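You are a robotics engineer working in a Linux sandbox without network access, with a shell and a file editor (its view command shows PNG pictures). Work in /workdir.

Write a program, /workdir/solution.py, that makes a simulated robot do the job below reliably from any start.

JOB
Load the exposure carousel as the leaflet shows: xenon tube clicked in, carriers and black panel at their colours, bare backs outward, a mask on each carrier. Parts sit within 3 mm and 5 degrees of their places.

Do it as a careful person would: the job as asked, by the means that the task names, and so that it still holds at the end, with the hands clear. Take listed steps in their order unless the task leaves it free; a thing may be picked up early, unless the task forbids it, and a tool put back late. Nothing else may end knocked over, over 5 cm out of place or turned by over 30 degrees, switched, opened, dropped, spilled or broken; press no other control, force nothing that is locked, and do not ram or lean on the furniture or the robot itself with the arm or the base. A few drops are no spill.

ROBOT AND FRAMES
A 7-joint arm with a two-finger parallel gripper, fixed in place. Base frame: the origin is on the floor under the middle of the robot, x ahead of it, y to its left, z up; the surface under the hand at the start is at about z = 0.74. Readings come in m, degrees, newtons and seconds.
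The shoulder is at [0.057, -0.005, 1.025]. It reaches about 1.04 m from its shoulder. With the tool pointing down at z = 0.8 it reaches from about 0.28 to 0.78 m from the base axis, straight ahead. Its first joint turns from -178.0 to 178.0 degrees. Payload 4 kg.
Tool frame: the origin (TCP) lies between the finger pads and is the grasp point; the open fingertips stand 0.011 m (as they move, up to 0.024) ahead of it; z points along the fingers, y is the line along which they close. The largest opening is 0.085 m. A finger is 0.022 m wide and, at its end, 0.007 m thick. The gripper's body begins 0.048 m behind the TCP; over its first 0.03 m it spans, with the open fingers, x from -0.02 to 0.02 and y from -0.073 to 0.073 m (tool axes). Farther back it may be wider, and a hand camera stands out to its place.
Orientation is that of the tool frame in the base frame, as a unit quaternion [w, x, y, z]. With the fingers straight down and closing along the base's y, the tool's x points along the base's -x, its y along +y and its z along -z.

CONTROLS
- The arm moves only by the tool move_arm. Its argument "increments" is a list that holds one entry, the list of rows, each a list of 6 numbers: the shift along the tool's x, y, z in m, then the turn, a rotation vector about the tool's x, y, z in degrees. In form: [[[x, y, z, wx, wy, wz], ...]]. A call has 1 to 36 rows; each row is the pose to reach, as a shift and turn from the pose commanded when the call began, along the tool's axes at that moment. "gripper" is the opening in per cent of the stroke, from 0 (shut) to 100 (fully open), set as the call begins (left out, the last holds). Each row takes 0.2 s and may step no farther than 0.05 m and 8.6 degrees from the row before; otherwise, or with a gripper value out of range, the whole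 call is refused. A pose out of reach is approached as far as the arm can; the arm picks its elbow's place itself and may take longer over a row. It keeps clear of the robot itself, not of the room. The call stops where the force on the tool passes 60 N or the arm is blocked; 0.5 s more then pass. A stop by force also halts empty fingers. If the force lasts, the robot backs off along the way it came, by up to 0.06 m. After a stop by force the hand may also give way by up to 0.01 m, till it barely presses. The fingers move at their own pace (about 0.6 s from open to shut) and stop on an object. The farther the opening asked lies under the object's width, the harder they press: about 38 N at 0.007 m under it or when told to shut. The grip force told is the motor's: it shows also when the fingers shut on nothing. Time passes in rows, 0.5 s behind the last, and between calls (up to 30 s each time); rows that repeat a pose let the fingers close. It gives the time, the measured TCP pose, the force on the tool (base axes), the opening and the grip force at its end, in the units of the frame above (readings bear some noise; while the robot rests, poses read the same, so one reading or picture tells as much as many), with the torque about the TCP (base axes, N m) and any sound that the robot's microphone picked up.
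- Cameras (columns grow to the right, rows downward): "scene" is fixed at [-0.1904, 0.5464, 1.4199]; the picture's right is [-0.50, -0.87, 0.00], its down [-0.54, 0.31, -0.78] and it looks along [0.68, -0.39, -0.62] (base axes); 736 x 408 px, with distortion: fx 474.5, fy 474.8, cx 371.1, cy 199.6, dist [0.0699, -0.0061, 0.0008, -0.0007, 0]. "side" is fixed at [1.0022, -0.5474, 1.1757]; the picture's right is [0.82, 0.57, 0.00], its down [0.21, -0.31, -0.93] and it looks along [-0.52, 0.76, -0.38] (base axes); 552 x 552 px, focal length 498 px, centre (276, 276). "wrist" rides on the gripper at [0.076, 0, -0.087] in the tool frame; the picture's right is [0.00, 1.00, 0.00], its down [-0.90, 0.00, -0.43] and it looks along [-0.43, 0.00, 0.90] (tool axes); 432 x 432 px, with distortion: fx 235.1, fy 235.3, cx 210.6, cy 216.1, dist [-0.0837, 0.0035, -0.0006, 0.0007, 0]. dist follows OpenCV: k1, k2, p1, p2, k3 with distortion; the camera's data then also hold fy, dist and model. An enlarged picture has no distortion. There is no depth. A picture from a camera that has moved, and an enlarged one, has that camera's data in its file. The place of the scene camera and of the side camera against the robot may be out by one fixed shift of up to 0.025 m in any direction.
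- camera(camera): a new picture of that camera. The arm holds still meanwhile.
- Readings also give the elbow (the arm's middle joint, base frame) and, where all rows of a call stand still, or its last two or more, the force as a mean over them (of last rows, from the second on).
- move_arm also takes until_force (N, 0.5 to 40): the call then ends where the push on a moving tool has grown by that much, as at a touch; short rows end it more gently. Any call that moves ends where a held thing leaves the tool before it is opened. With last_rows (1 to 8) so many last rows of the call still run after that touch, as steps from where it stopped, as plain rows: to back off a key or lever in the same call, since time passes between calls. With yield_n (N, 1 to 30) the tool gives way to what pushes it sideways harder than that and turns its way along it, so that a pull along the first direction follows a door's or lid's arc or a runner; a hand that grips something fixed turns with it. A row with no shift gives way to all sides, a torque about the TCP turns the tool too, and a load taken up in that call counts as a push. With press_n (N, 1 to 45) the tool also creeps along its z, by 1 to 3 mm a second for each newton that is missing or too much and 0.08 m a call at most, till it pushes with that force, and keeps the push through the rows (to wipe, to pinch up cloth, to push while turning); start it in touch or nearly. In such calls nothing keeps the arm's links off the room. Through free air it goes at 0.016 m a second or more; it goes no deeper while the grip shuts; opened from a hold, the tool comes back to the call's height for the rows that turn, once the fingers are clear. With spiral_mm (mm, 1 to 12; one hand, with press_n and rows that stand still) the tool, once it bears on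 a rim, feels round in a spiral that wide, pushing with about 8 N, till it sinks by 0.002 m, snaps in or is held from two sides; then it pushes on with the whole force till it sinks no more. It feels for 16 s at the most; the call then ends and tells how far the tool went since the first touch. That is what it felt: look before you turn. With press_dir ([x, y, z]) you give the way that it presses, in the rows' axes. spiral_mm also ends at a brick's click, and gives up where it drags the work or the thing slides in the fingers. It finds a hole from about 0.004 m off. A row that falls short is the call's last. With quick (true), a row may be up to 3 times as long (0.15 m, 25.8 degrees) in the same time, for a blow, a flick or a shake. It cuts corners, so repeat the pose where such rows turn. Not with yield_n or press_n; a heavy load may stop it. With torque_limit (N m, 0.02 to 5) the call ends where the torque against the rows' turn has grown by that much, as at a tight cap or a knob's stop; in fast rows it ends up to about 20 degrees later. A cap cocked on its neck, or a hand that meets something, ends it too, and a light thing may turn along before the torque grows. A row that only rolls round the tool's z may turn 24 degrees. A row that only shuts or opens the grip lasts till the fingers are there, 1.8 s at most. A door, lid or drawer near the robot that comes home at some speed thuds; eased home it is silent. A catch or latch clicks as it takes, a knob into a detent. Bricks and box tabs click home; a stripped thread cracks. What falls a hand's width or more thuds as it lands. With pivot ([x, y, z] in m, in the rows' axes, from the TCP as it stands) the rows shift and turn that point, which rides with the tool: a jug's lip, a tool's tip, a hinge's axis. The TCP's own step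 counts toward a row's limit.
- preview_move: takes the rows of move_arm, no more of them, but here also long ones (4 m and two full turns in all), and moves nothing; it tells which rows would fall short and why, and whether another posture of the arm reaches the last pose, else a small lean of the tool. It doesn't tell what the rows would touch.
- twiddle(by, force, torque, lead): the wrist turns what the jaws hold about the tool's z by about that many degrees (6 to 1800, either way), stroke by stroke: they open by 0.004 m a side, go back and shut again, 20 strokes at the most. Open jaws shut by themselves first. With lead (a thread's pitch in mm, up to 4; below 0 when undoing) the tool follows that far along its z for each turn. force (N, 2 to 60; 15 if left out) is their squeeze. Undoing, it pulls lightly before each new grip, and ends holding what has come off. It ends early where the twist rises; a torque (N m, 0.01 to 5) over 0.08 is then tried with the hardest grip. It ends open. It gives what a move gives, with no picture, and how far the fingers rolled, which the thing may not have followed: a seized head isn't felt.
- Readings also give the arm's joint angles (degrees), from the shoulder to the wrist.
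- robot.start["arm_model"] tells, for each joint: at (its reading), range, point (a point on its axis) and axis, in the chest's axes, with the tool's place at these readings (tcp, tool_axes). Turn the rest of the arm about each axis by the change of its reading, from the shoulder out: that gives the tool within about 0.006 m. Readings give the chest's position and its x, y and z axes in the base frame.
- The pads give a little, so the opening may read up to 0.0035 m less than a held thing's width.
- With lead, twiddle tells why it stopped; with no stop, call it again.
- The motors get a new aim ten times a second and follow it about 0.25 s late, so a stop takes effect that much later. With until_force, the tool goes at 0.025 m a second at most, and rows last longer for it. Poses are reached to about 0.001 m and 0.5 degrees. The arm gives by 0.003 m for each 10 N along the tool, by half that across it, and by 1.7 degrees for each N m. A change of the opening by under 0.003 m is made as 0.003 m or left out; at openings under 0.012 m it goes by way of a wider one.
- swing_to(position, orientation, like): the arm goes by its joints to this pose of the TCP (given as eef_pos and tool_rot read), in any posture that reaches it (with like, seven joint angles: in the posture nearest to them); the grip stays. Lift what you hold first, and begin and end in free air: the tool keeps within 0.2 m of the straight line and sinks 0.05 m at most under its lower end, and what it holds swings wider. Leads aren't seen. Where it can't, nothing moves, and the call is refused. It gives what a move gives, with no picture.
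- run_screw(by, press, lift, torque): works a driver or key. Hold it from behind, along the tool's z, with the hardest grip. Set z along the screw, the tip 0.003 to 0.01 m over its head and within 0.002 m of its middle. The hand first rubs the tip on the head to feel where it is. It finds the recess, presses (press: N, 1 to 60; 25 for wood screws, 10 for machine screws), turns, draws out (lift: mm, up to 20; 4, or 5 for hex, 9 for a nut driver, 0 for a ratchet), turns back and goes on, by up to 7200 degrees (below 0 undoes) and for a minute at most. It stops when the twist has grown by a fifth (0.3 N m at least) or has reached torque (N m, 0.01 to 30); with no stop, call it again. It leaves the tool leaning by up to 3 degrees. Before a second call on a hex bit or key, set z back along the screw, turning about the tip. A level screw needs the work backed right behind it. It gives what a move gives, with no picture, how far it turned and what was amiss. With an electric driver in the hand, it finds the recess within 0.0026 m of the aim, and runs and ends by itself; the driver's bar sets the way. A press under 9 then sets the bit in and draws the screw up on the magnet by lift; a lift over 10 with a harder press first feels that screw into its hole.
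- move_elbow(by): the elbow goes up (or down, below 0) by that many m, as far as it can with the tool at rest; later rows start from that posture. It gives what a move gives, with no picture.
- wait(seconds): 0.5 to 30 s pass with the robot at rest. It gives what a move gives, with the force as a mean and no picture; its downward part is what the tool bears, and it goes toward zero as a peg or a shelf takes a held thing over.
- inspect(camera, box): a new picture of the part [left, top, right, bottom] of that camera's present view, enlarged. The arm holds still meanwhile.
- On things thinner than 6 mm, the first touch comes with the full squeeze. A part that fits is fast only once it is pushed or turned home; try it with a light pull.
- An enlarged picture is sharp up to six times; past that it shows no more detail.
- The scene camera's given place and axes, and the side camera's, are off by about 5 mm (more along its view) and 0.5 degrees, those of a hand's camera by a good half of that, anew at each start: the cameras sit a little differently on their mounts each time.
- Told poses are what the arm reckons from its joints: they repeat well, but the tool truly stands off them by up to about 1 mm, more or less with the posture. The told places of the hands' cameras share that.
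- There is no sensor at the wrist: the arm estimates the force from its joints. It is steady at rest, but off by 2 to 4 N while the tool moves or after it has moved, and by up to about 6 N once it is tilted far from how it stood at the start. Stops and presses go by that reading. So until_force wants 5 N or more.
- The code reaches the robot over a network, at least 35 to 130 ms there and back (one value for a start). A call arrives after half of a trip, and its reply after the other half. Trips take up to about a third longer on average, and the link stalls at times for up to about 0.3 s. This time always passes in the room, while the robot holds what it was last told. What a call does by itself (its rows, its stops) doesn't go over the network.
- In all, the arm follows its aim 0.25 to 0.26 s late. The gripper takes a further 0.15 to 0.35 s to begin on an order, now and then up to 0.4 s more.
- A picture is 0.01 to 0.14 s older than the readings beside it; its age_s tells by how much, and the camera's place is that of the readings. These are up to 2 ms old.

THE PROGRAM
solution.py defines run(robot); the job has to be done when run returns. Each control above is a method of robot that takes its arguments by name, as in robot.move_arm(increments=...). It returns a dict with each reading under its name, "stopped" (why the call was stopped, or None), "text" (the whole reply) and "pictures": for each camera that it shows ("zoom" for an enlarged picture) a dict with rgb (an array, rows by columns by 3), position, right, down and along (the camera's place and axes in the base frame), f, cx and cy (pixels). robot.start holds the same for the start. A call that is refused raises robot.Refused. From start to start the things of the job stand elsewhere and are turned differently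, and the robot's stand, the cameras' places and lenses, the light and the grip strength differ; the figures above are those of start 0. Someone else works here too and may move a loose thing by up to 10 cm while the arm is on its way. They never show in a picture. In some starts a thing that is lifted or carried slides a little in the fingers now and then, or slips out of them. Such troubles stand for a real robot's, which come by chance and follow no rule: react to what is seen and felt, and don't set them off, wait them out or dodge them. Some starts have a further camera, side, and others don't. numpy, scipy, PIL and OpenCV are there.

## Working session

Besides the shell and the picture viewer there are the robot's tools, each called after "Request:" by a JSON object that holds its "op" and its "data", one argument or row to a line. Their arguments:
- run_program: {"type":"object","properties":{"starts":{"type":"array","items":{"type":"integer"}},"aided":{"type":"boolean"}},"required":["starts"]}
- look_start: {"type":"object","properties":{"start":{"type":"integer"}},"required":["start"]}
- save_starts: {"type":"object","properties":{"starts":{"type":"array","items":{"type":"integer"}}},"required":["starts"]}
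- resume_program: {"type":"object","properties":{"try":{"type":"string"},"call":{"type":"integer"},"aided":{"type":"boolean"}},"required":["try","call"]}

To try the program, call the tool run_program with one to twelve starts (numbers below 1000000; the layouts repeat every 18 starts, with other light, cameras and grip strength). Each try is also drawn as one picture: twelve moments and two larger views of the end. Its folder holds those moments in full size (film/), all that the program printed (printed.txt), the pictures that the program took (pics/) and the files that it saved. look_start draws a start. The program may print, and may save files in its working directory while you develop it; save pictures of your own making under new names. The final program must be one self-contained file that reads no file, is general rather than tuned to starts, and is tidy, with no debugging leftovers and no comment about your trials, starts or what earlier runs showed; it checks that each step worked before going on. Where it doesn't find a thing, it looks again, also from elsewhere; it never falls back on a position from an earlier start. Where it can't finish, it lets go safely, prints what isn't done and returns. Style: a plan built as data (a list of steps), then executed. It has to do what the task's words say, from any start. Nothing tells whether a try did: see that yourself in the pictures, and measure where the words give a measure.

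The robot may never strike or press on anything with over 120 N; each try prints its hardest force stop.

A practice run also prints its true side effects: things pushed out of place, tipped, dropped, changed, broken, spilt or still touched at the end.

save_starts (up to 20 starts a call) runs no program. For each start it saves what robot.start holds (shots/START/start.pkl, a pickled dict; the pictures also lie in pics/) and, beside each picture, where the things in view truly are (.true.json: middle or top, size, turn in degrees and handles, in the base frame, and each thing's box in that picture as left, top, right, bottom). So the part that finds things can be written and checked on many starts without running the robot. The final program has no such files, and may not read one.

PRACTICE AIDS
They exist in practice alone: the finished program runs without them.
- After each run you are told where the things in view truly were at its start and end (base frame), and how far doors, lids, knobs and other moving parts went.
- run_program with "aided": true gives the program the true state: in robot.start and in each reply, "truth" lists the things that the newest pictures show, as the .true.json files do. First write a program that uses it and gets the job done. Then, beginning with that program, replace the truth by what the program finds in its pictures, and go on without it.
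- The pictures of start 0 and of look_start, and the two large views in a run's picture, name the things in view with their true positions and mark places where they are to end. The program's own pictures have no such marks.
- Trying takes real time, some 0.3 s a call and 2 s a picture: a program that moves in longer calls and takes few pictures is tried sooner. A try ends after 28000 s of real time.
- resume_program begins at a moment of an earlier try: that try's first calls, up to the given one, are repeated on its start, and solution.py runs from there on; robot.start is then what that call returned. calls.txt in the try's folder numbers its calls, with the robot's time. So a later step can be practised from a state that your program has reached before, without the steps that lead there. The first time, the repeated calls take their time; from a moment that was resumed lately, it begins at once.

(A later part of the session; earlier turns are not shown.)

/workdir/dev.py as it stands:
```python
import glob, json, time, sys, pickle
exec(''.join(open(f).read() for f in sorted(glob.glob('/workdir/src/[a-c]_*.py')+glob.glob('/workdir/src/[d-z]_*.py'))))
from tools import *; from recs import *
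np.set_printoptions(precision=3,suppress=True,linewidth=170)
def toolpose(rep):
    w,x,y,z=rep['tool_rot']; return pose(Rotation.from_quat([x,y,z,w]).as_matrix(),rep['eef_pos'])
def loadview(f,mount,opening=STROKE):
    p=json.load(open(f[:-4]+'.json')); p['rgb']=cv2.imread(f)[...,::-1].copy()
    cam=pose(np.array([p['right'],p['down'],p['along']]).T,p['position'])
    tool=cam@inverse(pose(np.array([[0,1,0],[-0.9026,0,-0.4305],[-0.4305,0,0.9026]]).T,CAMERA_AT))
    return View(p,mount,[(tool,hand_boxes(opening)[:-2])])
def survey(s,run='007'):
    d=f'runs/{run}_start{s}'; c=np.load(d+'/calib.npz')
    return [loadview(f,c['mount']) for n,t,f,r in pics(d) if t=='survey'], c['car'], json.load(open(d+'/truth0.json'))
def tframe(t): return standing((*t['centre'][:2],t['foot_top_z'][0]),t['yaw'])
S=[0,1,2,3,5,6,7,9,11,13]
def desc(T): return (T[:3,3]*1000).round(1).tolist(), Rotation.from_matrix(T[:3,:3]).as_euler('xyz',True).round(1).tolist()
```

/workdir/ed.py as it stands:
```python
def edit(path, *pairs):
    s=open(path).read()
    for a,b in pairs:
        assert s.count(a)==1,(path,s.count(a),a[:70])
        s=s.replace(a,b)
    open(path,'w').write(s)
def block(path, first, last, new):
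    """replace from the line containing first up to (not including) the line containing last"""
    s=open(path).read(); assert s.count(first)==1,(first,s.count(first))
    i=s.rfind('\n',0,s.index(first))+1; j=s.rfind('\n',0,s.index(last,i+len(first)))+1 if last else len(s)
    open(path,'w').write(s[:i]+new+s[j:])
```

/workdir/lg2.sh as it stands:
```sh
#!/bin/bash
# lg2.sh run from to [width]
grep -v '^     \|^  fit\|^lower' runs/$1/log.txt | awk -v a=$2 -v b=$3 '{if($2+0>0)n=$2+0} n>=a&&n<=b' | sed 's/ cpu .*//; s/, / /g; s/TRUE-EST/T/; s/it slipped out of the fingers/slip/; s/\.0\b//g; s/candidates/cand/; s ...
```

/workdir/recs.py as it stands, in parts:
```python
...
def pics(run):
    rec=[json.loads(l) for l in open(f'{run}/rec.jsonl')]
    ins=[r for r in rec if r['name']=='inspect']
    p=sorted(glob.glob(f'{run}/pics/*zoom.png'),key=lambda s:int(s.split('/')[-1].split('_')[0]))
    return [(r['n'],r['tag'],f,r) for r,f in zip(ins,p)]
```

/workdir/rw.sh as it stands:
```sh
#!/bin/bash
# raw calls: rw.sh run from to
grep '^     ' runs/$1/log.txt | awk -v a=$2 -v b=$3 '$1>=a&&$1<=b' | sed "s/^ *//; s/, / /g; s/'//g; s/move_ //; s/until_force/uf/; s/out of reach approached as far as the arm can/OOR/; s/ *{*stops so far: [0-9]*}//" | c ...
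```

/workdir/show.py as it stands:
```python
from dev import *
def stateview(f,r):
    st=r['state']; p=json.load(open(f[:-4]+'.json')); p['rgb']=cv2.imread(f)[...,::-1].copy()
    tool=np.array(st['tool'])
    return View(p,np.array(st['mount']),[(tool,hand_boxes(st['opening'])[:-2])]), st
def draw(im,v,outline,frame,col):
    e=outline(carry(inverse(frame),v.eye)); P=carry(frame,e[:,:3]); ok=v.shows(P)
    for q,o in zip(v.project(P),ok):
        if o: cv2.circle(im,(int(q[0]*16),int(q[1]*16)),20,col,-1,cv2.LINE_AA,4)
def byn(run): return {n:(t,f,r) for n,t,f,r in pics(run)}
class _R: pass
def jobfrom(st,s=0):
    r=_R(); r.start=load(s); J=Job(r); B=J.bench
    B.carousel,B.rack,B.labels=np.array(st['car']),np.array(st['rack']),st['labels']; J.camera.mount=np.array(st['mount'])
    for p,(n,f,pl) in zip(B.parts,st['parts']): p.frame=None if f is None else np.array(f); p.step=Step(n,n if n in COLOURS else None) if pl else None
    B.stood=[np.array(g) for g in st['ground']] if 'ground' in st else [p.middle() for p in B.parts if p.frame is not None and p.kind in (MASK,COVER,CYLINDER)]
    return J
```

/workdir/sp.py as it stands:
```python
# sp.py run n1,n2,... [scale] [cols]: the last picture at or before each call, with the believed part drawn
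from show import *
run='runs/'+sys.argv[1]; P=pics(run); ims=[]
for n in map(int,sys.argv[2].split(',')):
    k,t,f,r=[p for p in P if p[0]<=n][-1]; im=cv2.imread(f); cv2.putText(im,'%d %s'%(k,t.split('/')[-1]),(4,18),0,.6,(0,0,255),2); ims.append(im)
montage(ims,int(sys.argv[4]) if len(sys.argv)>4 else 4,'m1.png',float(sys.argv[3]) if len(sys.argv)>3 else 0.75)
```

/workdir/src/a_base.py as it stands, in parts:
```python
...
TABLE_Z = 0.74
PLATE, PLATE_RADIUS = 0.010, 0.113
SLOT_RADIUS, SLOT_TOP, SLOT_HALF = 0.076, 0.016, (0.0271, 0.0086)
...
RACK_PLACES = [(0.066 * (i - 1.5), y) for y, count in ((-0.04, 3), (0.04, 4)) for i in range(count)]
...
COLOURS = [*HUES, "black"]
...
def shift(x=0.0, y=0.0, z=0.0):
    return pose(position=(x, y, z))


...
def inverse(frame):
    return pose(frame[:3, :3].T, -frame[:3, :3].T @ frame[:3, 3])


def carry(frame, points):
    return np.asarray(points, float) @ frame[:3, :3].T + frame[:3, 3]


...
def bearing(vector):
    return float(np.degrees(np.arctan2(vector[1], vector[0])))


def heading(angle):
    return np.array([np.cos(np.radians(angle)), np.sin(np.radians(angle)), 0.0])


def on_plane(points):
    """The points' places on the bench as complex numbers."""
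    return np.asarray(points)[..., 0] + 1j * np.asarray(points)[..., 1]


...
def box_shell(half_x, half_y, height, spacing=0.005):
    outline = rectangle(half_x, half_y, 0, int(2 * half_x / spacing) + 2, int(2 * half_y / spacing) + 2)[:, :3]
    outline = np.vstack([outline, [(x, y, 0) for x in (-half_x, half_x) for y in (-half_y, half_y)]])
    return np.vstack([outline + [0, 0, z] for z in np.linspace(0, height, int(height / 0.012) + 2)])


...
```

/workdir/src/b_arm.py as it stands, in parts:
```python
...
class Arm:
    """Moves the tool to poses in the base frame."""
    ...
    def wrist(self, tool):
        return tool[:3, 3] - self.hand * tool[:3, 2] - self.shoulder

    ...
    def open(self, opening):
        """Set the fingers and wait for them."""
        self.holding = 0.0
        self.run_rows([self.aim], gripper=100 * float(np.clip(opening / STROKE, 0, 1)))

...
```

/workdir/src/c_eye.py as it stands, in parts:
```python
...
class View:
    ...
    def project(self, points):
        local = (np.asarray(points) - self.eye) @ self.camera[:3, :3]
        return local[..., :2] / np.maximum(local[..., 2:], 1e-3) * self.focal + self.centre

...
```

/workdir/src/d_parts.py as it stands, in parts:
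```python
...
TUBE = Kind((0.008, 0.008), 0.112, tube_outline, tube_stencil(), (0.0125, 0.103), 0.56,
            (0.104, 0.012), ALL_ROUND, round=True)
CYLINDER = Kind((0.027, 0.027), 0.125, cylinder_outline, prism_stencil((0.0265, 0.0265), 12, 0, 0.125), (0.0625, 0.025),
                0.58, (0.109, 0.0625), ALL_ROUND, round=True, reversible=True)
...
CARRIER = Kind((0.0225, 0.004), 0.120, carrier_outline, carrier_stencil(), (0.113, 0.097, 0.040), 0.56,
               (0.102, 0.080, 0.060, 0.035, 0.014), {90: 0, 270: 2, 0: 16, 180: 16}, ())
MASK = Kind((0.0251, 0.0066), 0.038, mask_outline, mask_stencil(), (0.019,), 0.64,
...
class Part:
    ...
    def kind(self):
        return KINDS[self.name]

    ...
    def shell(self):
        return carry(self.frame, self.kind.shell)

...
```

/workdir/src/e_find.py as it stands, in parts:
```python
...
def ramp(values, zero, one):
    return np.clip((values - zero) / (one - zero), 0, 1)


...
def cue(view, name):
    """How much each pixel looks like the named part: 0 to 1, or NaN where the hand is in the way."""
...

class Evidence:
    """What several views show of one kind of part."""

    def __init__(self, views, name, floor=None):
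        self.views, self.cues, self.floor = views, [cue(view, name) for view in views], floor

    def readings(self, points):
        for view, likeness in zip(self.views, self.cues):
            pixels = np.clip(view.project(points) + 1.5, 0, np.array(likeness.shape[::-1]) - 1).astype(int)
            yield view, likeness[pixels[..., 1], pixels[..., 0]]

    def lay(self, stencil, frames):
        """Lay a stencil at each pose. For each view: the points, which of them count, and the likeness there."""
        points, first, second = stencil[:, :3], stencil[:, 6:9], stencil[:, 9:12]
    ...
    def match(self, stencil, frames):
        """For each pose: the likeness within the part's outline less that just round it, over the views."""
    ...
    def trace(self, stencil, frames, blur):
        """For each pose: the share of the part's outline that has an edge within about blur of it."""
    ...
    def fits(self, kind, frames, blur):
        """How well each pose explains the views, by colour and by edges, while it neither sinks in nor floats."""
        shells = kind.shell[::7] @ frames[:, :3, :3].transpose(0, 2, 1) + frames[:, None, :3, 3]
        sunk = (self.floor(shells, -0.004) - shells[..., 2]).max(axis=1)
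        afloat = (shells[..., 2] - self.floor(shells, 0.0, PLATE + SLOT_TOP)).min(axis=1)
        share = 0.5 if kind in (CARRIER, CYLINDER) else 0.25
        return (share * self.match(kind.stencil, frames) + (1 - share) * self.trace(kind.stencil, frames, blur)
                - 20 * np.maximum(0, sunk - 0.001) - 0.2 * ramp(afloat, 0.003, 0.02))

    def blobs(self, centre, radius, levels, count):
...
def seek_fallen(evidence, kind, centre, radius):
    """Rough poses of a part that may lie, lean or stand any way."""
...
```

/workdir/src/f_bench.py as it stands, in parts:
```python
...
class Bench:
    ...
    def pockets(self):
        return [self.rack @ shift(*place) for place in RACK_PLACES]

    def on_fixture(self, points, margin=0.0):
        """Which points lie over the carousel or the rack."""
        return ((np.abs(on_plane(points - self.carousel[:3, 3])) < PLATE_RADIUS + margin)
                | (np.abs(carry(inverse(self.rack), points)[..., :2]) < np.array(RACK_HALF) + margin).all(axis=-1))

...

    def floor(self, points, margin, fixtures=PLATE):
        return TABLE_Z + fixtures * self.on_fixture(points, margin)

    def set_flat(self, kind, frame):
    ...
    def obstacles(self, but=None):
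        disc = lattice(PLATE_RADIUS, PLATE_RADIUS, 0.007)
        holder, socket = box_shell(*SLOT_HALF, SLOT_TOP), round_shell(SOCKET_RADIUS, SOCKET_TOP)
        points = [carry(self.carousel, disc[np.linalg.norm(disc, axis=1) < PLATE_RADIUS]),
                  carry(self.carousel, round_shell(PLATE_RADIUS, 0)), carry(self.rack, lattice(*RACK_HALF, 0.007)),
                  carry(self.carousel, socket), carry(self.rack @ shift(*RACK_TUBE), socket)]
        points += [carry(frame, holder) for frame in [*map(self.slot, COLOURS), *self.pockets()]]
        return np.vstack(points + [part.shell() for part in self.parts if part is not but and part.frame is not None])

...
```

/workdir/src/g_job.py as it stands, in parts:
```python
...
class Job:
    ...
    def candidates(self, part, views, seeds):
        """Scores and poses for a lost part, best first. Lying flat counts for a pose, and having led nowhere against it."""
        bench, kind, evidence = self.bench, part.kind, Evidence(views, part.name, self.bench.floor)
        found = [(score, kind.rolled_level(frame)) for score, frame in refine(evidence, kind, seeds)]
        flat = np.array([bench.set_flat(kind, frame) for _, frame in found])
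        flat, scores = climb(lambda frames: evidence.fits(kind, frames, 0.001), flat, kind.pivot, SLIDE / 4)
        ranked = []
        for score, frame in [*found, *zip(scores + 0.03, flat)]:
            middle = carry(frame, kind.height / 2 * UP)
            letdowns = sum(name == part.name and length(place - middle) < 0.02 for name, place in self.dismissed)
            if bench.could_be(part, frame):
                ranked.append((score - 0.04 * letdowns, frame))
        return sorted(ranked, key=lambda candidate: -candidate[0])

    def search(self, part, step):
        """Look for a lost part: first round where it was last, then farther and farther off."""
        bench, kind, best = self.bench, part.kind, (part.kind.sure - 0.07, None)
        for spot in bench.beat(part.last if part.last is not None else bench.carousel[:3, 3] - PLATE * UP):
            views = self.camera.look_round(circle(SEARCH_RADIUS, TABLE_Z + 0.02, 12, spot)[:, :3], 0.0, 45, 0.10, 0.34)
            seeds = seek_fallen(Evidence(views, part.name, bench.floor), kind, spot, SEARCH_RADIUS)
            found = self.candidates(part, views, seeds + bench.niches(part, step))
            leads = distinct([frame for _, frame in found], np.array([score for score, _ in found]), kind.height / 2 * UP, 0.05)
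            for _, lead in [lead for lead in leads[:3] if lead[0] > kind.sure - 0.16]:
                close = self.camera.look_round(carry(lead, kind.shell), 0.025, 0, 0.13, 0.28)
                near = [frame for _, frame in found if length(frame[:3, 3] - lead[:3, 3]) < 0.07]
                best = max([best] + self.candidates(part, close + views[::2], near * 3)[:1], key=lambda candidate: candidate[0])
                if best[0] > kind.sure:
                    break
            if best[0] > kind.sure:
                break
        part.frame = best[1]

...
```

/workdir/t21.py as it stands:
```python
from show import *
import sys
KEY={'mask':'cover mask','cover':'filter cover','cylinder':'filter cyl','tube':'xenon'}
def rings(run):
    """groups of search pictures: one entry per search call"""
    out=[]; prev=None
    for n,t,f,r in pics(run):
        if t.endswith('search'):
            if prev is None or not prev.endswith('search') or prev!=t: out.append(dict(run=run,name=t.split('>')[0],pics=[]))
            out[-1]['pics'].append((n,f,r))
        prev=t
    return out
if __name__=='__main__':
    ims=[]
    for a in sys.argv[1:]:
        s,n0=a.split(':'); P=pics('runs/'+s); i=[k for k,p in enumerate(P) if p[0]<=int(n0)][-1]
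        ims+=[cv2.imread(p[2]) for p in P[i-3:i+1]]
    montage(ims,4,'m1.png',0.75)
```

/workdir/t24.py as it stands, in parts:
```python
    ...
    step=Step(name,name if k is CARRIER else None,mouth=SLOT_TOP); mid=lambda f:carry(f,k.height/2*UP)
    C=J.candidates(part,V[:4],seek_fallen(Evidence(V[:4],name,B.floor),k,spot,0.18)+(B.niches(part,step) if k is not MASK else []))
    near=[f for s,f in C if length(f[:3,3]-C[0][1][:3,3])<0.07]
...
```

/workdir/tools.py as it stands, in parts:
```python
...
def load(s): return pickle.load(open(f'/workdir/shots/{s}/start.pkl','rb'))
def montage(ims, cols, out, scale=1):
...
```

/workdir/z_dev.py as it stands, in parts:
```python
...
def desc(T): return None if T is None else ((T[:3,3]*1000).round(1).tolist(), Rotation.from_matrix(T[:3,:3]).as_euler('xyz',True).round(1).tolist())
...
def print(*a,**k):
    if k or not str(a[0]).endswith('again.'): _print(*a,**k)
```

View /workdir/m1.png

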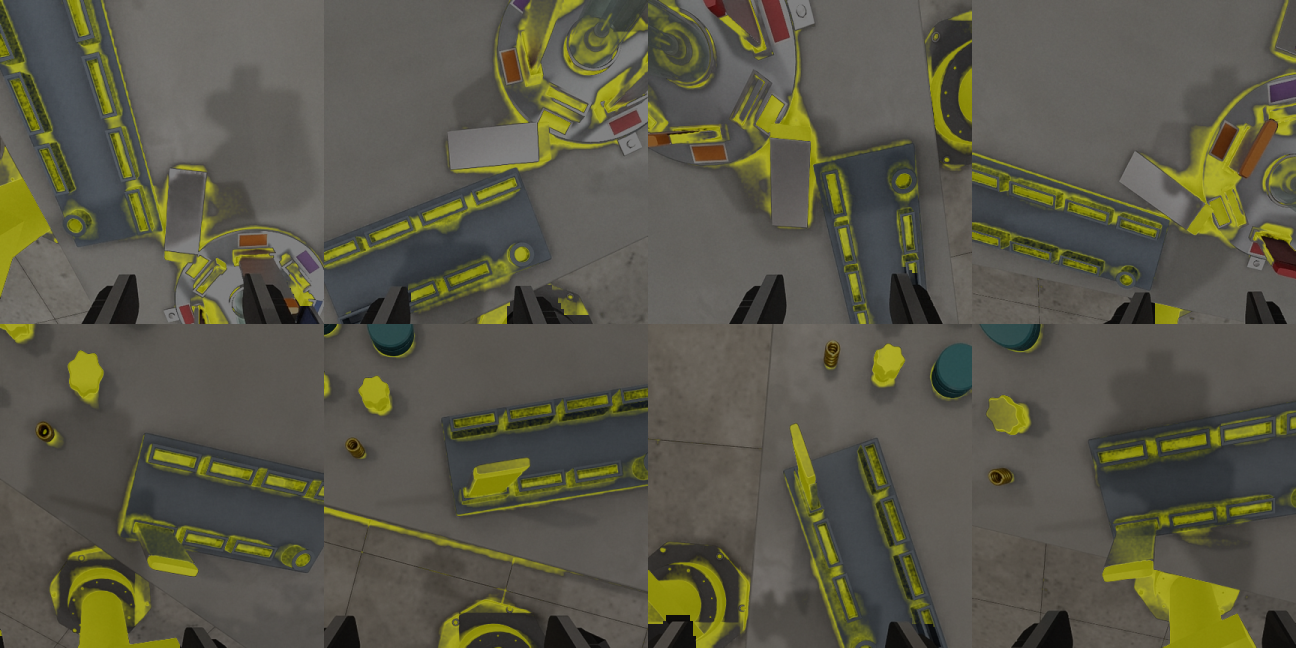

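```bash
cd /workdir && python3 - <<'E'
from ed import *
edit('src/e_find.py',
('''    """What several views show of one kind of part."""

    def __init__(self, views, name, floor=None):
        self.views, self.cues, self.floor = views, [cue(view, name) for view in views], floor
''','''    """What several views show of one kind of part."""

    def __init__(self, views, name, terrain=None):
        self.views, self.cues, self.terrain = views, [cue(view, name) for view in views], terrain
'''),
('''        """How well each pose explains the views, by colour and by edges, while it neither sinks in nor floats."""
        shells = kind.shell[::7] @ frames[:, :3, :3].transpose(0, 2, 1) + frames[:, None, :3, 3]
        sunk = (self.floor(shells, -0.004) - shells[..., 2]).max(axis=1)
        afloat = (shells[..., 2] - self.floor(shells, 0.0, PLATE + SLOT_TOP)).min(axis=1)
        share = 0.5 if kind in (CARRIER, CYLINDER) else 0.25
        return (share * self.match(kind.stencil, frames) + (1 - share) * self.trace(kind.stencil, frames, blur)
                - 20 * np.maximum(0, sunk - 0.001) - 0.2 * ramp(afloat, 0.003, 0.02))
''','''        """How well each pose explains the views, by colour and by edges, and is one that the part could rest in."""
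        share = 0.5 if kind in (CARRIER, CYLINDER) else 0.25
        return (share * self.match(kind.stencil, frames) + (1 - share) * self.trace(kind.stencil, frames, blur)
                - self.terrain.doubt(kind, frames))
'''),
('''class Evidence:
''','''class Terrain:
    """What a loose part can rest on: the floor, a function of the place, and the known things, a cloud of points."""
    CELL = 0.004

    def __init__(self, floor, things):
        self.floor, self.corner = floor, things[:, :2].min(axis=0) - 5 * self.CELL
        self.tops = np.full((np.ptp(things[:, :2], axis=0) / self.CELL).astype(int) + 11, TABLE_Z)
        np.maximum.at(self.tops, self.cells(things), things[:, 2])
        self.tops = maximum_filter(self.tops, 3)

    def cells(self, points):
        cells = np.clip(np.rint((points[..., :2] - self.corner) / self.CELL), 0, np.array(self.tops.shape) - 1).astype(int)
        return cells[..., 0], cells[..., 1]

    def doubt(self, kind, frames):
        """What speaks against each pose: that the part sinks in, floats, would tip over, or stands on its head."""
        shells = kind.shell[::5] @ frames[:, :3, :3].transpose(0, 2, 1) + frames[:, None, :3, 3]
        sunk = (self.floor(shells, -0.004) - shells[..., 2]).max(axis=1)
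        heights = shells[..., 2] - self.tops[self.cells(shells)]
        afloat = np.maximum(0.0, heights.min(axis=1))
        spans = (shells - shells.mean(axis=1, keepdims=True)) @ np.array([heading(angle) for angle in range(0, 360, 30)]).T
        overhang = -np.where((heights < afloat[:, None] + 0.006)[..., None], spans, -1.0).max(axis=1).min(axis=1)
        headlong = ramp(frames[:, 2, 2], -0.4, -0.8) * (kind in (CARRIER, TUBE))
        return (20 * np.maximum(0, sunk - 0.001) + 0.2 * ramp(afloat, 0.003, 0.02) + 0.12 * ramp(overhang, 0.004, 0.016)
                + 0.08 * headlong)


class Evidence:
'''))
edit('src/d_parts.py',('''180: 16}, ())''','''180: 16}, (90,))'''))
edit('src/f_bench.py',('''    def floor(self, points, margin, fixtures=PLATE):
        return TABLE_Z + fixtures * self.on_fixture(points, margin)
''','''    def floor(self, points, margin):
        return TABLE_Z + PLATE * self.on_fixture(points, margin)

    def evidence(self, part, views):
        return Evidence(views, part.name, Terrain(self.floor, self.obstacles(part)))
'''))
edit('src/g_job.py',('''part.kind, Evidence(views, part.name, self.bench.floor)''','''part.kind, self.bench.evidence(part, views)'''),
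('''seek_fallen(Evidence(views, part.name, bench.floor), kind''','''seek_fallen(bench.evidence(part, views), kind'''))
edit('t24.py',('Evidence(V[:4],name,B.floor)','B.evidence(part,V[:4])'))
E
(python3 t24.py black 'runs/013_start1*' > o1.txt &  python3 t24.py black 'runs/01[23]_start?' > o2.txt; wait); cat o1.txt o2.txt
```

```text
013 10 619 bla T6 63(d1 t6) 55(d10 t16) | 66(d1 t6) 58(d3 t9) 13s
013 10 653 bla T6 68(d3 t9) 54(d4 t11) | 54(d1 t7) 49(d9 t4) 15s
013 10 681 bla T6 65(d1 t6) 62(d67 t170) | 57(d64 t9) 55(d56 t11) 10s
013 10 721 bla T6 56(d6 t0) 54(d152 t96) | 62(d1 t6) 54(d22 t33) 11s
013 10 757 bla T6 63(d3 t8) 57(d249 t80) | 58(d3 t8) 54(d6 t11) 10s
013 10 790 bla T6 57(d69 t172) 56(d96 t168) | 56(d123 t160) 51(d113 t167) 10s
013 10 828 bla T6 71(d1 t6) 61(d9 t9) | 65(d1 t6) 55(d9 t12) 13s
013 10 870 bla T90 74(d2 t88) 66(d6 t93) | 82(d1 t90) 65(d10 t102) 14s
013 10 904 bla T90 80(d2 t90) 68(d8 t95) | 82(d1 t90) 59(d10 t99) 11s
013 12 827 bla T87 66(d4 t89) 58(d109 t97) | 70(d1 t86) 57(d7 t90) 14s
013 12 871 bla T87 55(d210 t164) 53(d188 t98) | 49(d246 t83) 46(d242 t82) 10s
013 12 1093 bla T87 53(d313 t93) 50(d108 t93) | 43(d245 t90) 40(d260 t90) 10s
013 12 1129 bla T87 53(d144 t95) 52(d75 t93) | 63(d122 t173) 53(d137 t96) 10s
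013 12 1172 bla T87 66(d4 t88) 54(d284 t80) | 49(d5 t87) 39(d4 t96) 9s
013 14 793 bla T90 56(d203 t79) 54(d154 t83) | 53(d158 t83) 53(d163 t86) 13s
013 14 1003 bla T0 62(d2 t0) 58(d194 t96) | 66(d2 t0) 54(d11 t10) 18s
012 1 741 bla TNone 58(d-1 t90) 53(d-1 t81) | 48(d-1 t93) 46(d-1 t94) 12s
012 6 457 bla T90 83(d2 t91) 56(d172 t171) | 83(d2 t90) 56(d20 t86) 10s
012 7 517 bla T90 84(d1 t90) 60(d9 t97) | 85(d1 t90) 62(d0 t90) 10s
012 9 586 bla T92 82(d1 t92) 73(d10 t101) | 84(d1 t92) 77(d6 t98) 12s
013 0 775 bla T0 63(d2 t0) 54(d0 t1) | 67(d1 t0) 50(d6 t180) 11s
013 2 515 bla TNone 63(d-1 t0) 59(d-1 t163) | 63(d-1 t0) 51(d-1 t9) 11s
013 3 643 bla T90 71(d1 t90) 68(d6 t95) | 78(d1 t90) 61(d108 t99) 15s
013 5 537 bla T90 76(d0 t90) 67(d8 t98) | 76(d1 t90) 63(d11 t102) 11s
013 5 570 bla T90 76(d0 t90) 65(d8 t96) | 77(d0 t90) 66(d8 t98) 11s
013 5 602 bla T90 75(d0 t90) 64(d11 t100) | 75(d0 t90) 65(d9 t99) 11s
013 5 634 bla T90 76(d1 t90) 61(d16 t103) | 75(d1 t90) 67(d6 t96) 11s
013 5 664 bla T90 76(d0 t90) 66(d8 t97) | 76(d1 t90) 65(d26 t116) 10s
013 5 691 bla T90 63(d1 t90) 55(d4 t90) | 61(d1 t90) 57(d3 t90) 9s
013 5 877 bla T90 54(d157 t81) 54(d1 t90) | 55(d147 t83) 54(d158 t81) 9s
013 5 906 bla T90 73(d1 t90) 66(d8 t97) | 74(d1 t90) 60(d11 t101) 11s
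013 5 945 bla T90 71(d0 t90) 52(d142 t102) | 56(d0 t90) 50(d16 t82) 10s
013 5 967 bla T90 72(d1 t90) 63(d9 t96) | 65(d1 t90) 59(d8 t94) 11s
013 5 998 bla T90 72(d1 t90) 61(d11 t100) | 62(d0 t90) 60(d8 t93) 12s
013 5 1028 bla T90 75(d0 t90) 53(d136 t100) | 79(d1 t90) 68(d8 t98) 7s
013 5 1068 bla T90 76(d1 t90) 63(d12 t101) | 79(d1 t90) 64(d11 t101) 7s
013 5 1098 bla T90 69(d1 t90) 58(d19 t87) | 74(d1 t90) 62(d9 t99) 7s
013 5 1127 bla T90 73(d0 t90) 61(d11 t99) | 72(d0 t90) 61(d7 t96) 8s
013 5 1152 bla T90 62(d1 t90) 59(d112 t79) | 66(d1 t90) 52(d99 t16) 7s
013 5 1193 bla T90 76(d1 t90) 68(d8 t97) | 75(d1 t90) 69(d9 t99) 7s
013 5 1222 bla T90 73(d0 t90) 65(d9 t98) | 74(d1 t90) 67(d11 t92) 9s
013 5 1252 bla T90 72(d1 t90) 63(d11 t99) | 72(d1 t90) 66(d10 t99) 8s
013 5 1280 bla T90 74(d1 t90) 63(d11 t92) | 78(d1 t90) 64(d12 t97) 9s
```

```bash
cd /workdir && python3 - <<'E'
from ed import *
edit('src/f_bench.py',('''        return Evidence(views, part.name, Terrain(self.floor, self.obstacles(part)))
''','''        """What the views show of a lost part. The dark mouths of the holders say little about a dark one."""
        evidence = Evidence(views, part.name, Terrain(self.floor, self.obstacles(part)))
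        if part.name in ("black", "mask"):
            for holder in self.holders():
                evidence.discount(carry(holder, box_shell(*SLOT_HALF, SLOT_TOP)))
        return evidence
'''),
('''    def on_fixture(self''','''    def holders(self):
        return [*map(self.slot, COLOURS), *self.pockets()]

    def on_fixture(self'''),
('''for frame in [*map(self.slot, COLOURS), *self.pockets()]]''','''for frame in self.holders()]'''))
edit('src/e_find.py',('''    def readings(self, points):''','''    def discount(self, shell):
        for view, likeness in zip(self.views, self.cues):
            weights = np.ones_like(likeness)
            cv2.fillConvexPoly(weights, cv2.convexHull(np.rint(view.project(shell) + 1).astype(np.int32)), 0.35)
            likeness *= weights

    def readings(self, points):'''))
E
(python3 t24.py black 'runs/013_start1*' > o1.txt &  python3 t24.py black 'runs/01[23]_start?' 741,457,517,586,775,515,643,537,691,877,945,1152 > o2.txt; wait); cat o1.txt o2.txt; python3 t21.py 013_start14:800; ./lg2.sh 013_start14 785 860 170 | head -20
```

```text
013 10 619 bla T6 62(d3 t9) 54(d11 t17) | 66(d3 t7) 61(d9 t14) 13s
013 10 653 bla T6 65(d3 t9) 50(d24 t28) | 56(d1 t7) 48(d5 t5) 14s
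013 10 681 bla T6 62(d1 t6) 55(d10 t15) | 49(d1 t6) 42(d28 t34) 13s
013 10 721 bla T6 60(d3 t6) 56(d6 t0) | 63(d2 t7) 59(d5 t0) 14s
013 10 757 bla T6 63(d2 t7) 59(d6 t11) | 59(d2 t6) 56(d6 t11) 11s
013 10 790 bla T6 60(d380 t90) 58(d372 t89) | 54(d382 t90) 48(d368 t101) 14s
013 10 828 bla T6 67(d2 t6) 57(d15 t19) | 64(d1 t6) 55(d9 t12) 17s
013 10 870 bla T90 76(d2 t90) 65(d7 t99) | 81(d2 t90) 65(d107 t107) 13s
013 10 904 bla T90 80(d2 t90) 71(d7 t96) | 82(d1 t90) 57(d107 t105) 11s
013 12 827 bla T87 68(d1 t86) 57(d106 t89) | 69(d1 t86) 55(d106 t93) 14s
013 12 871 bla T87 51(d184 t88) 51(d259 t90) | 49(d191 t84) 47(d188 t94) 11s
013 12 1093 bla T87 53(d313 t92) 52(d73 t93) | 46(d227 t93) 45(d222 t90) 9s
013 12 1129 bla T87 44(d220 t101) 43(d94 t106) | 37(d139 t76) 35(d139 t84) 9s
013 12 1172 bla T87 67(d2 t86) 53(d107 t96) | 48(d1 t87) 38(d4 t93) 8s
013 14 793 bla T90 81(d2 t90) 62(d2 t90) | 83(d2 t90) 66(d1 t90) 9s
013 14 1003 bla T0 62(d2 t0) 56(d12 t11) | 66(d2 t0) 54(d9 t8) 12s
012 1 741 bla TNone 54(d-1 t112) 46(d-1 t115) | 55(d-1 t103) 54(d-1 t112) 13s
012 6 457 bla T90 79(d2 t92) 54(d1 t88) | 79(d2 t90) 55(d5 t98) 12s
012 7 517 bla T90 84(d1 t90) 60(d10 t100) | 85(d1 t90) 63(d0 t90) 12s
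012 9 586 bla T92 81(d1 t92) 71(d10 t101) | 84(d1 t92) 74(d9 t101) 15s
013 0 775 bla T0 61(d1 t0) 53(d0 t1) | 63(d1 t0) 49(d0 t1) 12s
013 2 515 bla TNone 65(d-1 t1) 56(d-1 t9) | 66(d-1 t0) 47(d-1 t1) 13s
013 3 643 bla T90 72(d0 t90) 69(d6 t95) | 79(d1 t90) 62(d108 t98) 15s
013 5 537 bla T90 76(d0 t90) 65(d9 t99) | 76(d1 t90) 66(d8 t99) 12s
013 5 691 bla T90 63(d0 t90) 58(d4 t90) | 61(d1 t90) 59(d3 t90) 9s
013 5 877 bla T90 54(d1 t90) 49(d5 t91) | 81(d0 t90) 69(d11 t101) 11s
013 5 945 bla T90 71(d0 t90) 59(d8 t95) | 56(d0 t90) 51(d4 t90) 12s
013 5 1152 bla T90 61(d1 t90) 54(d9 t97) | 66(d1 t90) 54(d9 t88) 12s
!! 790 black>black/put slip
cand 799 -> 4 [(0.81 [344 495 754] 89) (0.81 [344 495 754] 89) (0.79 [344 495 753] 90)]
cand 807 -> 6 [(0.83 [344 495 754] 89) (0.83 [344 495 754] 89) (0.82 [344 495 753] 90)]
search 807 -> black ([320.3 550.2 754] [-90 -0 -156.2]) T [-0.5 -1.3 -0] yaw -156/-156.2 tilt 90/90
mv 807 -> black cost 66.9+7.5 spot 0.102 side -90 tilt 30 slant 60/30 open 0.061 rel 0 final from [320.3 550.2 754]
examine 815 -> T [-2.1 0.5 0] yaw -156/-156.6 tilt 90/90
enter 841 -> False
enter 851 -> False
enter 858 -> False
```

View /workdir/m1.png

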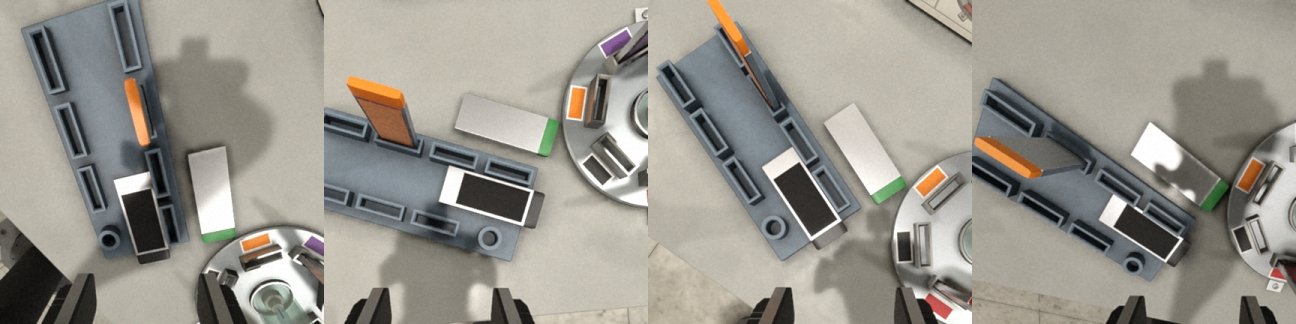

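```bash
cd /workdir && awk '/^next_move 807/{f=1} f' runs/013_start14/log.txt | grep "fit\|lower\|enter" | head -24 | cut -c1-120; ./rw.sh 013_start14 816 842 120; cat > t32.py <<'E'
from show import *
for s in (0,2,3,5,8,10,12,14):
    run='runs/013_start%d'%s; T0=[t for t in json.load(open(run+'/truth0.json')) if 'rack' in t['name']]
    L=[(n,t) for n,_,f,r in pics(run) for t in (r['truth'] or []) if 'rack' in t['name']]
    st=pics(run)[-1][3]['state']
    print(s,[(t['centre'],t['yaw']) for t in (L[0][1],L[-1][1])] if L else None,desc(np.array(st['rack'])))
print(sorted({t['name'] for t in json.load(open(run+'/truth0.json'))}))
E
python3 t32.py; python3 sp.py 013_start14 811,815,832,833 0.7 4
```

```text
  fit 811 examine 0.59 [-1.5, -0.0, 2.3] [-0.0, 0.7, -0.0]
  fit 815 examine 0.38 [0.4, 0.0, 0.0] [0.0, -0.3, 0.0]
  fit 815 examine 0.37 [0.2, 0.0, 0.9] [0.0, 0.0, 0.0]
  fit 835 measure_hold 0.21 [0.4, -1.0, -0.0] [-0.0, -0.1, 0.1]
  fit 835 measure_hold 0.4 [0.8, 0.4, -7.9] [-0.1, -0.5, 0.4]
  fit 835 measure_hold 0.24 [0.6, 0.1, -4.1] [0.0, -0.2, 0.2]
  fit 835 measure_hold 0.37 [0.5, -4.4, -7.9] [-2.6, -0.3, 0.3]
  fit 835 measure_hold 0.26 [-0.0, 9.7, -3.5] [4.9, 0.1, 0.2]
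  fit 835 measure_hold 0.32 [0.2, 8.8, -5.4] [6.5, 0.1, 0.1]
  fit 835 take_aim 0.12 [2.0, 2.2, 0.0] [0.0, 0.0, 0.0]
lower 840 -> 0.0223 cpu 0.0
enter 841 -> False cpu 0.0
  fit 844 measure_hold 0.24 [0.1, -2.5, 0.1] [0.0, -0.1, 0.0]
  fit 844 measure_hold 0.36 [0.2, -1.5, -7.4] [-0.2, -0.3, 0.3]
  fit 844 measure_hold 0.23 [0.5, -0.2, -4.0] [0.0, -0.1, 0.1]
  fit 844 measure_hold 0.38 [0.5, -1.8, -7.6] [-0.8, -0.4, 0.3]
  fit 844 measure_hold 0.24 [0.2, 13.1, -4.9] [4.8, -0.3, 0.4]
  fit 844 measure_hold 0.31 [0.2, -3.7, -5.1] [1.7, -0.1, 0.0]
  fit 844 take_aim 0.16 [3.7, 2.8, 0.0] [0.0, 0.0, 0.0]
lower 850 -> 0.0223 cpu 0.0
enter 851 -> False cpu 0.0
lower 857 -> 0.0224 cpu 0.0
enter 858 -> False cpu 0.0
lower 863 -> 0.0224 cpu 0.0
816 1 {gripper: 71.8} 1124.4 [0.3856 0.4017 0.7963] [-2.5 1.4 2.9] 0.0608 0.1 [14 58 -8 103 -72 57 156] {stops so far: 2
817 1  1125.2 [0.3756 0.4245 0.7818] [-1.4 -0.2 2.7] 0.0608 0.0 [16 60 -10 102 -74 54 158] {stops so far: 2 the hardest 
818 1  1126.0 [0.3756 0.4243 0.7819] [-1.2 -0.1 2.3] 0.0608 0.1 [16 60 -10 103 -74 54 158] {stops so far: 2 the hardest 
819 1  1126.8 [0.3767 0.4246 0.7833] [-1.1 0.3 1.8] 0.0608 0.0 [16 60 -10 102 -74 54 158] {stops so far: 2 the hardest a
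820 1  1127.5 [0.3752 0.4255 0.7819] [-1.4 -0.3 2.3] 0.0608 0.1 [16 60 -10 103 -75 54 158] {stops so far: 2 the hardest 
821 1  1128.3 [0.3766 0.4244 0.7827] [-2.2 0.2 2.2] 0.0608 0.1 [16 60 -10 102 -74 54 158] {stops so far: 2 the hardest a
822 6 {uf: 8} 1130.1 [0.368 0.4446 0.77] [-0.9 -2.2 6.6] 0.0612 0.8 [18 62 -11 102 -77 52 159] {stops so far: 2 the hard
823 1  1130.9 [0.3678 0.4455 0.77] [-0.3 -2.5 7.0] 0.0612 1.5 [18 62 -11 102 -78 52 160] {stops so far: 2 the hardest at
824 1  1131.7 [0.3675 0.4454 0.7699] [0.1 -1.7 6.8] 0.0612 1.0 [18 62 -12 102 -78 51 160] {stops so far: 2 the hardest a
825 1  1132.4 [0.3674 0.4453 0.7698] [0.4 -1.5 6.5] 0.0612 1.8 [18 62 -12 102 -78 51 160] {stops so far: 2 the hardest a
826 1  1133.2 [0.3674 0.4453 0.7697] [0.0 -2.1 7.7] 0.0612 1.0 [18 62 -12 102 -78 51 160] {stops so far: 2 the hardest a
827 1 {gripper: 43.5} 1135.0 [0.3655 0.4466 0.7694] [-0.3 0.2 7.6] 0.0452 41.2 [18 63 -12 102 -77 52 160] {stops so far:
828 2  1136.0 [0.3654 0.4466 0.7694] [-0.2 0.0 7.7] 0.0452 41.1 [18 63 -12 102 -77 52 160] {stops so far: 2 the hardest 
829 10  1138.7 [0.3649 0.4461 0.9144] [-2.1 -0.9 0.2] 0.0452 40.7 [19 44 -11 104 -70 58 141] {stops so far: 2 the hardes
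830 7  1140.7 [0.3652 0.4463 1.0151] [-3.3 0.7 1.5] 0.0452 41.4 [20 33 -9 100 -65 64 126] {stops so far: 2 the hardest a
831 20  1145.5 [0.5582 0.3095 1.0147] [-1.9 1.3 0.9] 0.0452 41.3 [45 42 32 55 -20 88 16] {stops so far: 2 the hardest at
832 11  1148.3 [0.4475 0.3853 1.0155] [-1.5 0.5 0.2] 0.0452 41.3 [40 54 21 34 -36 118 -40] {stops so far: 2 the hardest 
833 8  1150.6 [0.4902 0.4135 0.9029] [0.0 -0.5 0.2] 0.0452 41.1 [37 69 20 23 -37 113 -40] {stops so far: 2 the hardest a
836 4 {uf: 8} 1152.5 [0.49 0.4136 0.8863] [-0.7 -0.1 0.8] 0.0452 40.9 [38 69 20 26 -37 111 -39] {stops so far: 2 the har
837 2 {uf: 8} 1153.5 [0.49 0.4136 0.8846] [-0.6 -0.6 5.6] 0.0452 40.6 [38 69 20 26 -37 111 -39] {stops so far: 2 the har
838 1  1154.2 [0.4902 0.4133 0.8845] [-0.8 -1.3 8.5] 0.0452 41.2 [38 69 19 26 -37 111 -39] {stops so far: 2 the hardest 
839 1  1155.1 [0.4905 0.4135 0.8845] [-1.4 -3.2 11.2] 0.0452 40.9 [38 69 19 25 -37 111 -39] {stops so far: 2 the hardest
840 9 {uf: 7} 1156.6 [0.49 0.4145 0.8845] [-0.3 -0.2 1.1] 0.0452 41.3 [38 69 19 26 -36 111 -39] {stopped: stopped in row
841 1  1157.4 [0.4898 0.414 0.8845] [-0.7 -0.2 5.0] 0.0452 41.2 [38 69 19 26 -36 110 -38] {stops so far: 2 the hardest a
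842 1  1158.2 [0.4899 0.4138 0.9016] [-2.6 0.1 -1.2] 0.0452 41.0 [38 68 19 24 -36 112 -40] {stops so far: 2 the hardest 
0 None ([298.4, 401.8, 750.0], [0.0, 0.0, -63.8])
2 None ([299.6, 623.5, 750.0], [0.0, 0.0, -49.1])
3 None ([287.4, 384.3, 750.0], [0.0, 0.0, -20.6])
5 None ([302.6, 493.9, 750.0], [0.0, 0.0, -52.3])
8 None ([223.2, 476.6, 750.0], [0.0, 0.0, -67.9])
10 None ([224.9, 454.8, 750.0], [0.0, 0.0, -20.7])
12 None ([219.8, 399.6, 750.0], [0.0, 0.0, -49.1])
14 None ([300.0, 574.5, 750.0], [0.0, 0.0, -65.9])
['black panel', 'blue specimen carrier', 'cover mask', 'filter cover', 'filter cylinder', 'green specimen carrier', 'orange specimen carrier', 'purple specimen carrier', 'red specimen carrier', 'xenon tube', 'yellow specimen carrier']
```

View /workdir/m1.png

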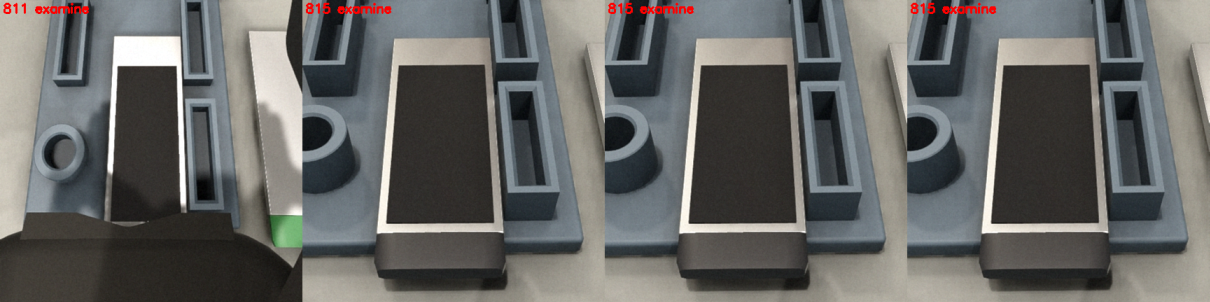

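```bash
cd /workdir && cat > t32.py <<'E'
from show import *
for s in (0,2,3,5,8,10,12,14):
    run='runs/013_start%d'%s; T0=[t for t in json.load(open(run+'/truth0.json')) if 'carrier' in t['name'] or 'panel' in t['name'] or 'xenon' in t['name']]
    st=pics(run)[-1][3]['state']; R=np.array(st['rack'])
    L=sorted((carry(inverse(R),t['centre'])[:2]*1000).round(0).astype(int).tolist() for t in T0)
    print(s,L,[t['yaw'] for t in T0][0],round(bearing(R[:3,0]),1))
E
python3 t32.py
```

```text
0 [[-99, 40], [-98, -39], [-32, -39], [-32, 41], [34, -39], [34, 41], [100, -39], [100, 41]] -64.0 -63.8
2 [[-99, -41], [-99, 40], [-33, -41], [-33, 39], [33, -41], [33, 39], [99, -41], [99, 39]] -49.0 -49.1
3 [[-99, -40], [-98, 41], [-33, -39], [-33, 41], [33, -39], [33, 41], [99, 41], [100, -39]] -21.0 -20.6
5 [[-99, -39], [-99, 40], [-33, -40], [-33, 40], [33, -40], [33, 40], [99, -40], [99, 39]] -53.0 -52.3
8 [[-100, -38], [-100, 41], [-33, -39], [-33, 41], [32, -39], [33, 42], [98, -39], [98, 41]] -68.0 -67.9
10 [[-100, -42], [-99, 39], [-33, -42], [-32, 38], [33, -42], [33, 38], [99, -43], [99, 38]] -21.0 -20.7
12 [[-99, -40], [-99, 39], [-33, -40], [-33, 39], [33, -40], [33, 40], [99, -41], [99, 40]] -49.0 -49.1
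14 [[-98, -41], [-97, 39], [-32, -41], [-31, 39], [34, -42], [35, 39], [100, -42], [101, 38]] -66.0 -65.9
```

```bash
cd /workdir && cat > t33.py <<'E'
from show import *
P=byn('runs/013_start14'); ims=[]
for n in (1203,1204,1232,1233):
    t,f,r=P[n]; v,st=stateview(f,r); im=cv2.imread(f); R=np.array(st['rack'])
    draw(im,v,carrier_outline,np.array(st['tool'])@np.array(st['held']),(0,0,255))
    for pl in RACK_PLACES: draw(im,v,pocket_outline,R@shift(*pl),(0,255,255))
    ims.append(im)
montage(ims,4,'m1.png',0.75)
E
python3 t33.py; ./rw.sh 013_start14 1227 1232 120
```

```text
1227 2 {uf: 8} 1672.9 [0.2027 0.6429 0.8798] [1.5 1.1 3.1] 0.0448 41.2 [110 50 27 82 35 40 -97] {stops so far: 2 the har
1228 1  1673.7 [0.202 0.6422 0.881] [2.1 1.6 2.4] 0.0448 40.8 [110 50 27 82 35 40 -97] {stops so far: 2 the hardest at 6
1229 11 {uf: 7} 1675.3 [0.2016 0.6424 0.8793] [1.3 1.1 3.9] 0.0448 40.6 [110 50 27 82 35 40 -97] {stopped: stopped in ro
1230 1  1676.0 [0.2019 0.6417 0.8801] [1.2 1.7 2.1] 0.0448 41.4 [110 50 27 82 35 40 -97] {stops so far: 2 the hardest at
1231 1  1676.8 [0.2042 0.6395 0.901] [1.5 0.6 -0.1] 0.0448 40.5 [110 48 26 82 35 42 -95] {stops so far: 2 the hardest at
```

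View /workdir/m1.png

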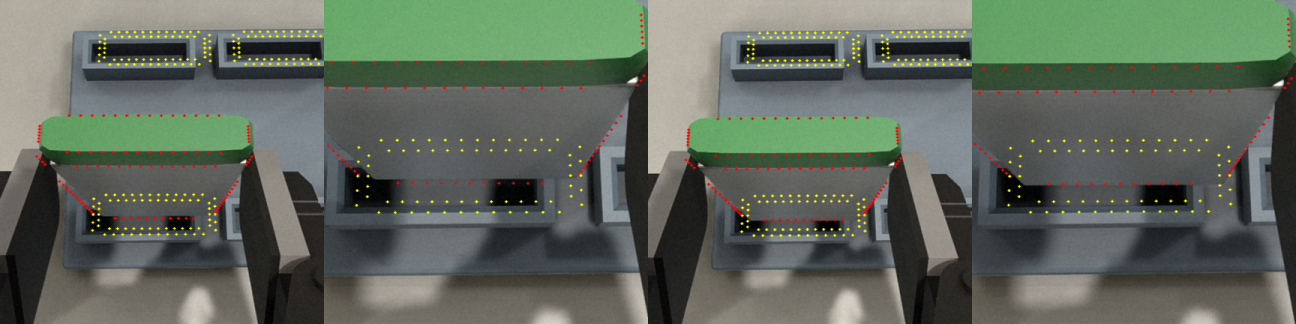

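```bash
cd /workdir && cat > t34.py <<'E'
from show import *
import re
bad=[];good=[]
for run in sorted(glob.glob('runs/01[0-3]*')):
    s=int(run.split('start')[1]); r=_R() if 0 else type('R',(),{})(); r.start=load(s); A=Arm(r)
    for l in open(run+'/rec.jsonl'):
        e=json.loads(l); rep=e['rep']
        if e['name']!='move_arm' or 'tool_rot' not in rep: continue
        T=toolpose(rep); w=A.wrist(T); row=(run[5:],e['n'],round(abs(on_plane(w)),3),round(w[2],3),round(bearing(w)),round(abs(on_plane(T[:3,3])),3),round(T[2,3],3),[round(j) for j in rep['joint angles']])
        (bad if "robot's body" in json.dumps(rep) else good).append(row)
for b in bad: print(b)
good.sort(key=lambda r:r[2]); print()
for g in good[:60:5]: print(g)
print(A.shoulder, r.start['chest position'])
E
python3 t34.py | sed 's/np.float64//g'; grep -h "robot's body" runs/013_start12/log.txt | head -1 | cut -c1-50; grep -h "robot's body" runs/013_start12/rec.jsonl | head -1 | grep -o '"out of reach[^}]*'
```

```text
('013_start10', 704, (0.624), (0.085), 125, (0.506), (0.948), [109, 61, -37, 62, 67, 116, 1])
('013_start10', 705, (0.623), (0.099), 125, (0.506), (0.962), [110, 60, -37, 61, 67, 117, 3])
('013_start10', 744, (0.597), (0.09), 126, (0.447), (0.948), [109, 58, -36, 70, 56, 116, -8])
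('013_start10', 745, (0.597), (0.112), 126, (0.447), (0.97), [110, 56, -36, 68, 56, 118, -6])
('013_start10', 752, (0.597), (0.09), 126, (0.446), (0.949), [110, 57, -35, 69, 56, 116, -7])
('013_start10', 753, (0.597), (0.116), 126, (0.447), (0.974), [110, 55, -35, 68, 56, 118, -5])
('013_start12', 900, (0.269), (0.25), 106, (0.321), (0.975), [82, 1, -24, 122, 16, 50, -62])
('013_start12', 1097, (0.272), (0.234), 113, (0.309), (0.969), [44, 18, -82, 122, 43, 65, -118])
('013_start12', 1202, (0.27), (0.236), 110, (0.352), (0.972), [47, 9, -69, 122, 35, 47, -76])
('013_start12', 1207, (0.29), (0.246), 106, (0.362), (0.975), [78, 6, -30, 119, 20, 46, -56])

('011_start4', 300, (0.131), (0.382), 78, (0.284), (1.128), [33, -29, -19, 115, -21, 70, 30])
('011_start3', 689, (0.135), (0.382), 4, (0.327), (1.127), [1, -25, -1, 115, -1, 65, 2])
('011_start5', 297, (0.136), (0.385), 62, (0.299), (1.13), [33, -26, -13, 114, -14, 68, 19])
('011_start2', 357, (0.137), (0.385), 52, (0.308), (1.13), [43, -25, -4, 114, -4, 66, 6])
('011_start5', 261, (0.137), (0.385), 37, (0.317), (1.129), [34, -25, -1, 114, -1, 66, 1])
('011_start2', 328, (0.138), (0.385), 78, (0.286), (1.129), [41, -27, -17, 114, -17, 69, 23])
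('010_start10', 477, (0.191), (0.383), 52, (0.366), (1.129), [14, -19, -24, 110, -15, 63, 18])
('011_start0', 170, (0.194), (0.383), 16, (0.385), (1.128), [19, -17, 3, 110, 1, 61, -1])
('010_start5', 46, (0.195), (0.384), -3, (0.387), (1.129), [-4, -16, 0, 110, 0, 61, 1])
('011_start0', 37, (0.195), (0.384), 41, (0.374), (1.129), [29, -16, -8, 110, -5, 61, 6])
('011_start0', 198, (0.195), (0.384), 41, (0.374), (1.129), [20, -17, -14, 110, -9, 62, 10])
('012_start1', 34, (0.195), (0.384), 53, (0.367), (1.129), [25, -17, -18, 109, -10, 62, 12])
[0.06  0.    1.025] [0.0001, -0.0, 1.0249]
     900 move_ 11  1277.8 [0.0324, 0.3198, 0.9754]
"out of reach, approached as far as the arm can": "row 10 (row 10: the arm would meet the robot's body; short by 0.01 m and 9.0 degrees)", "joints allow a turn about the tool's z of": [110.0, -230.0]
```

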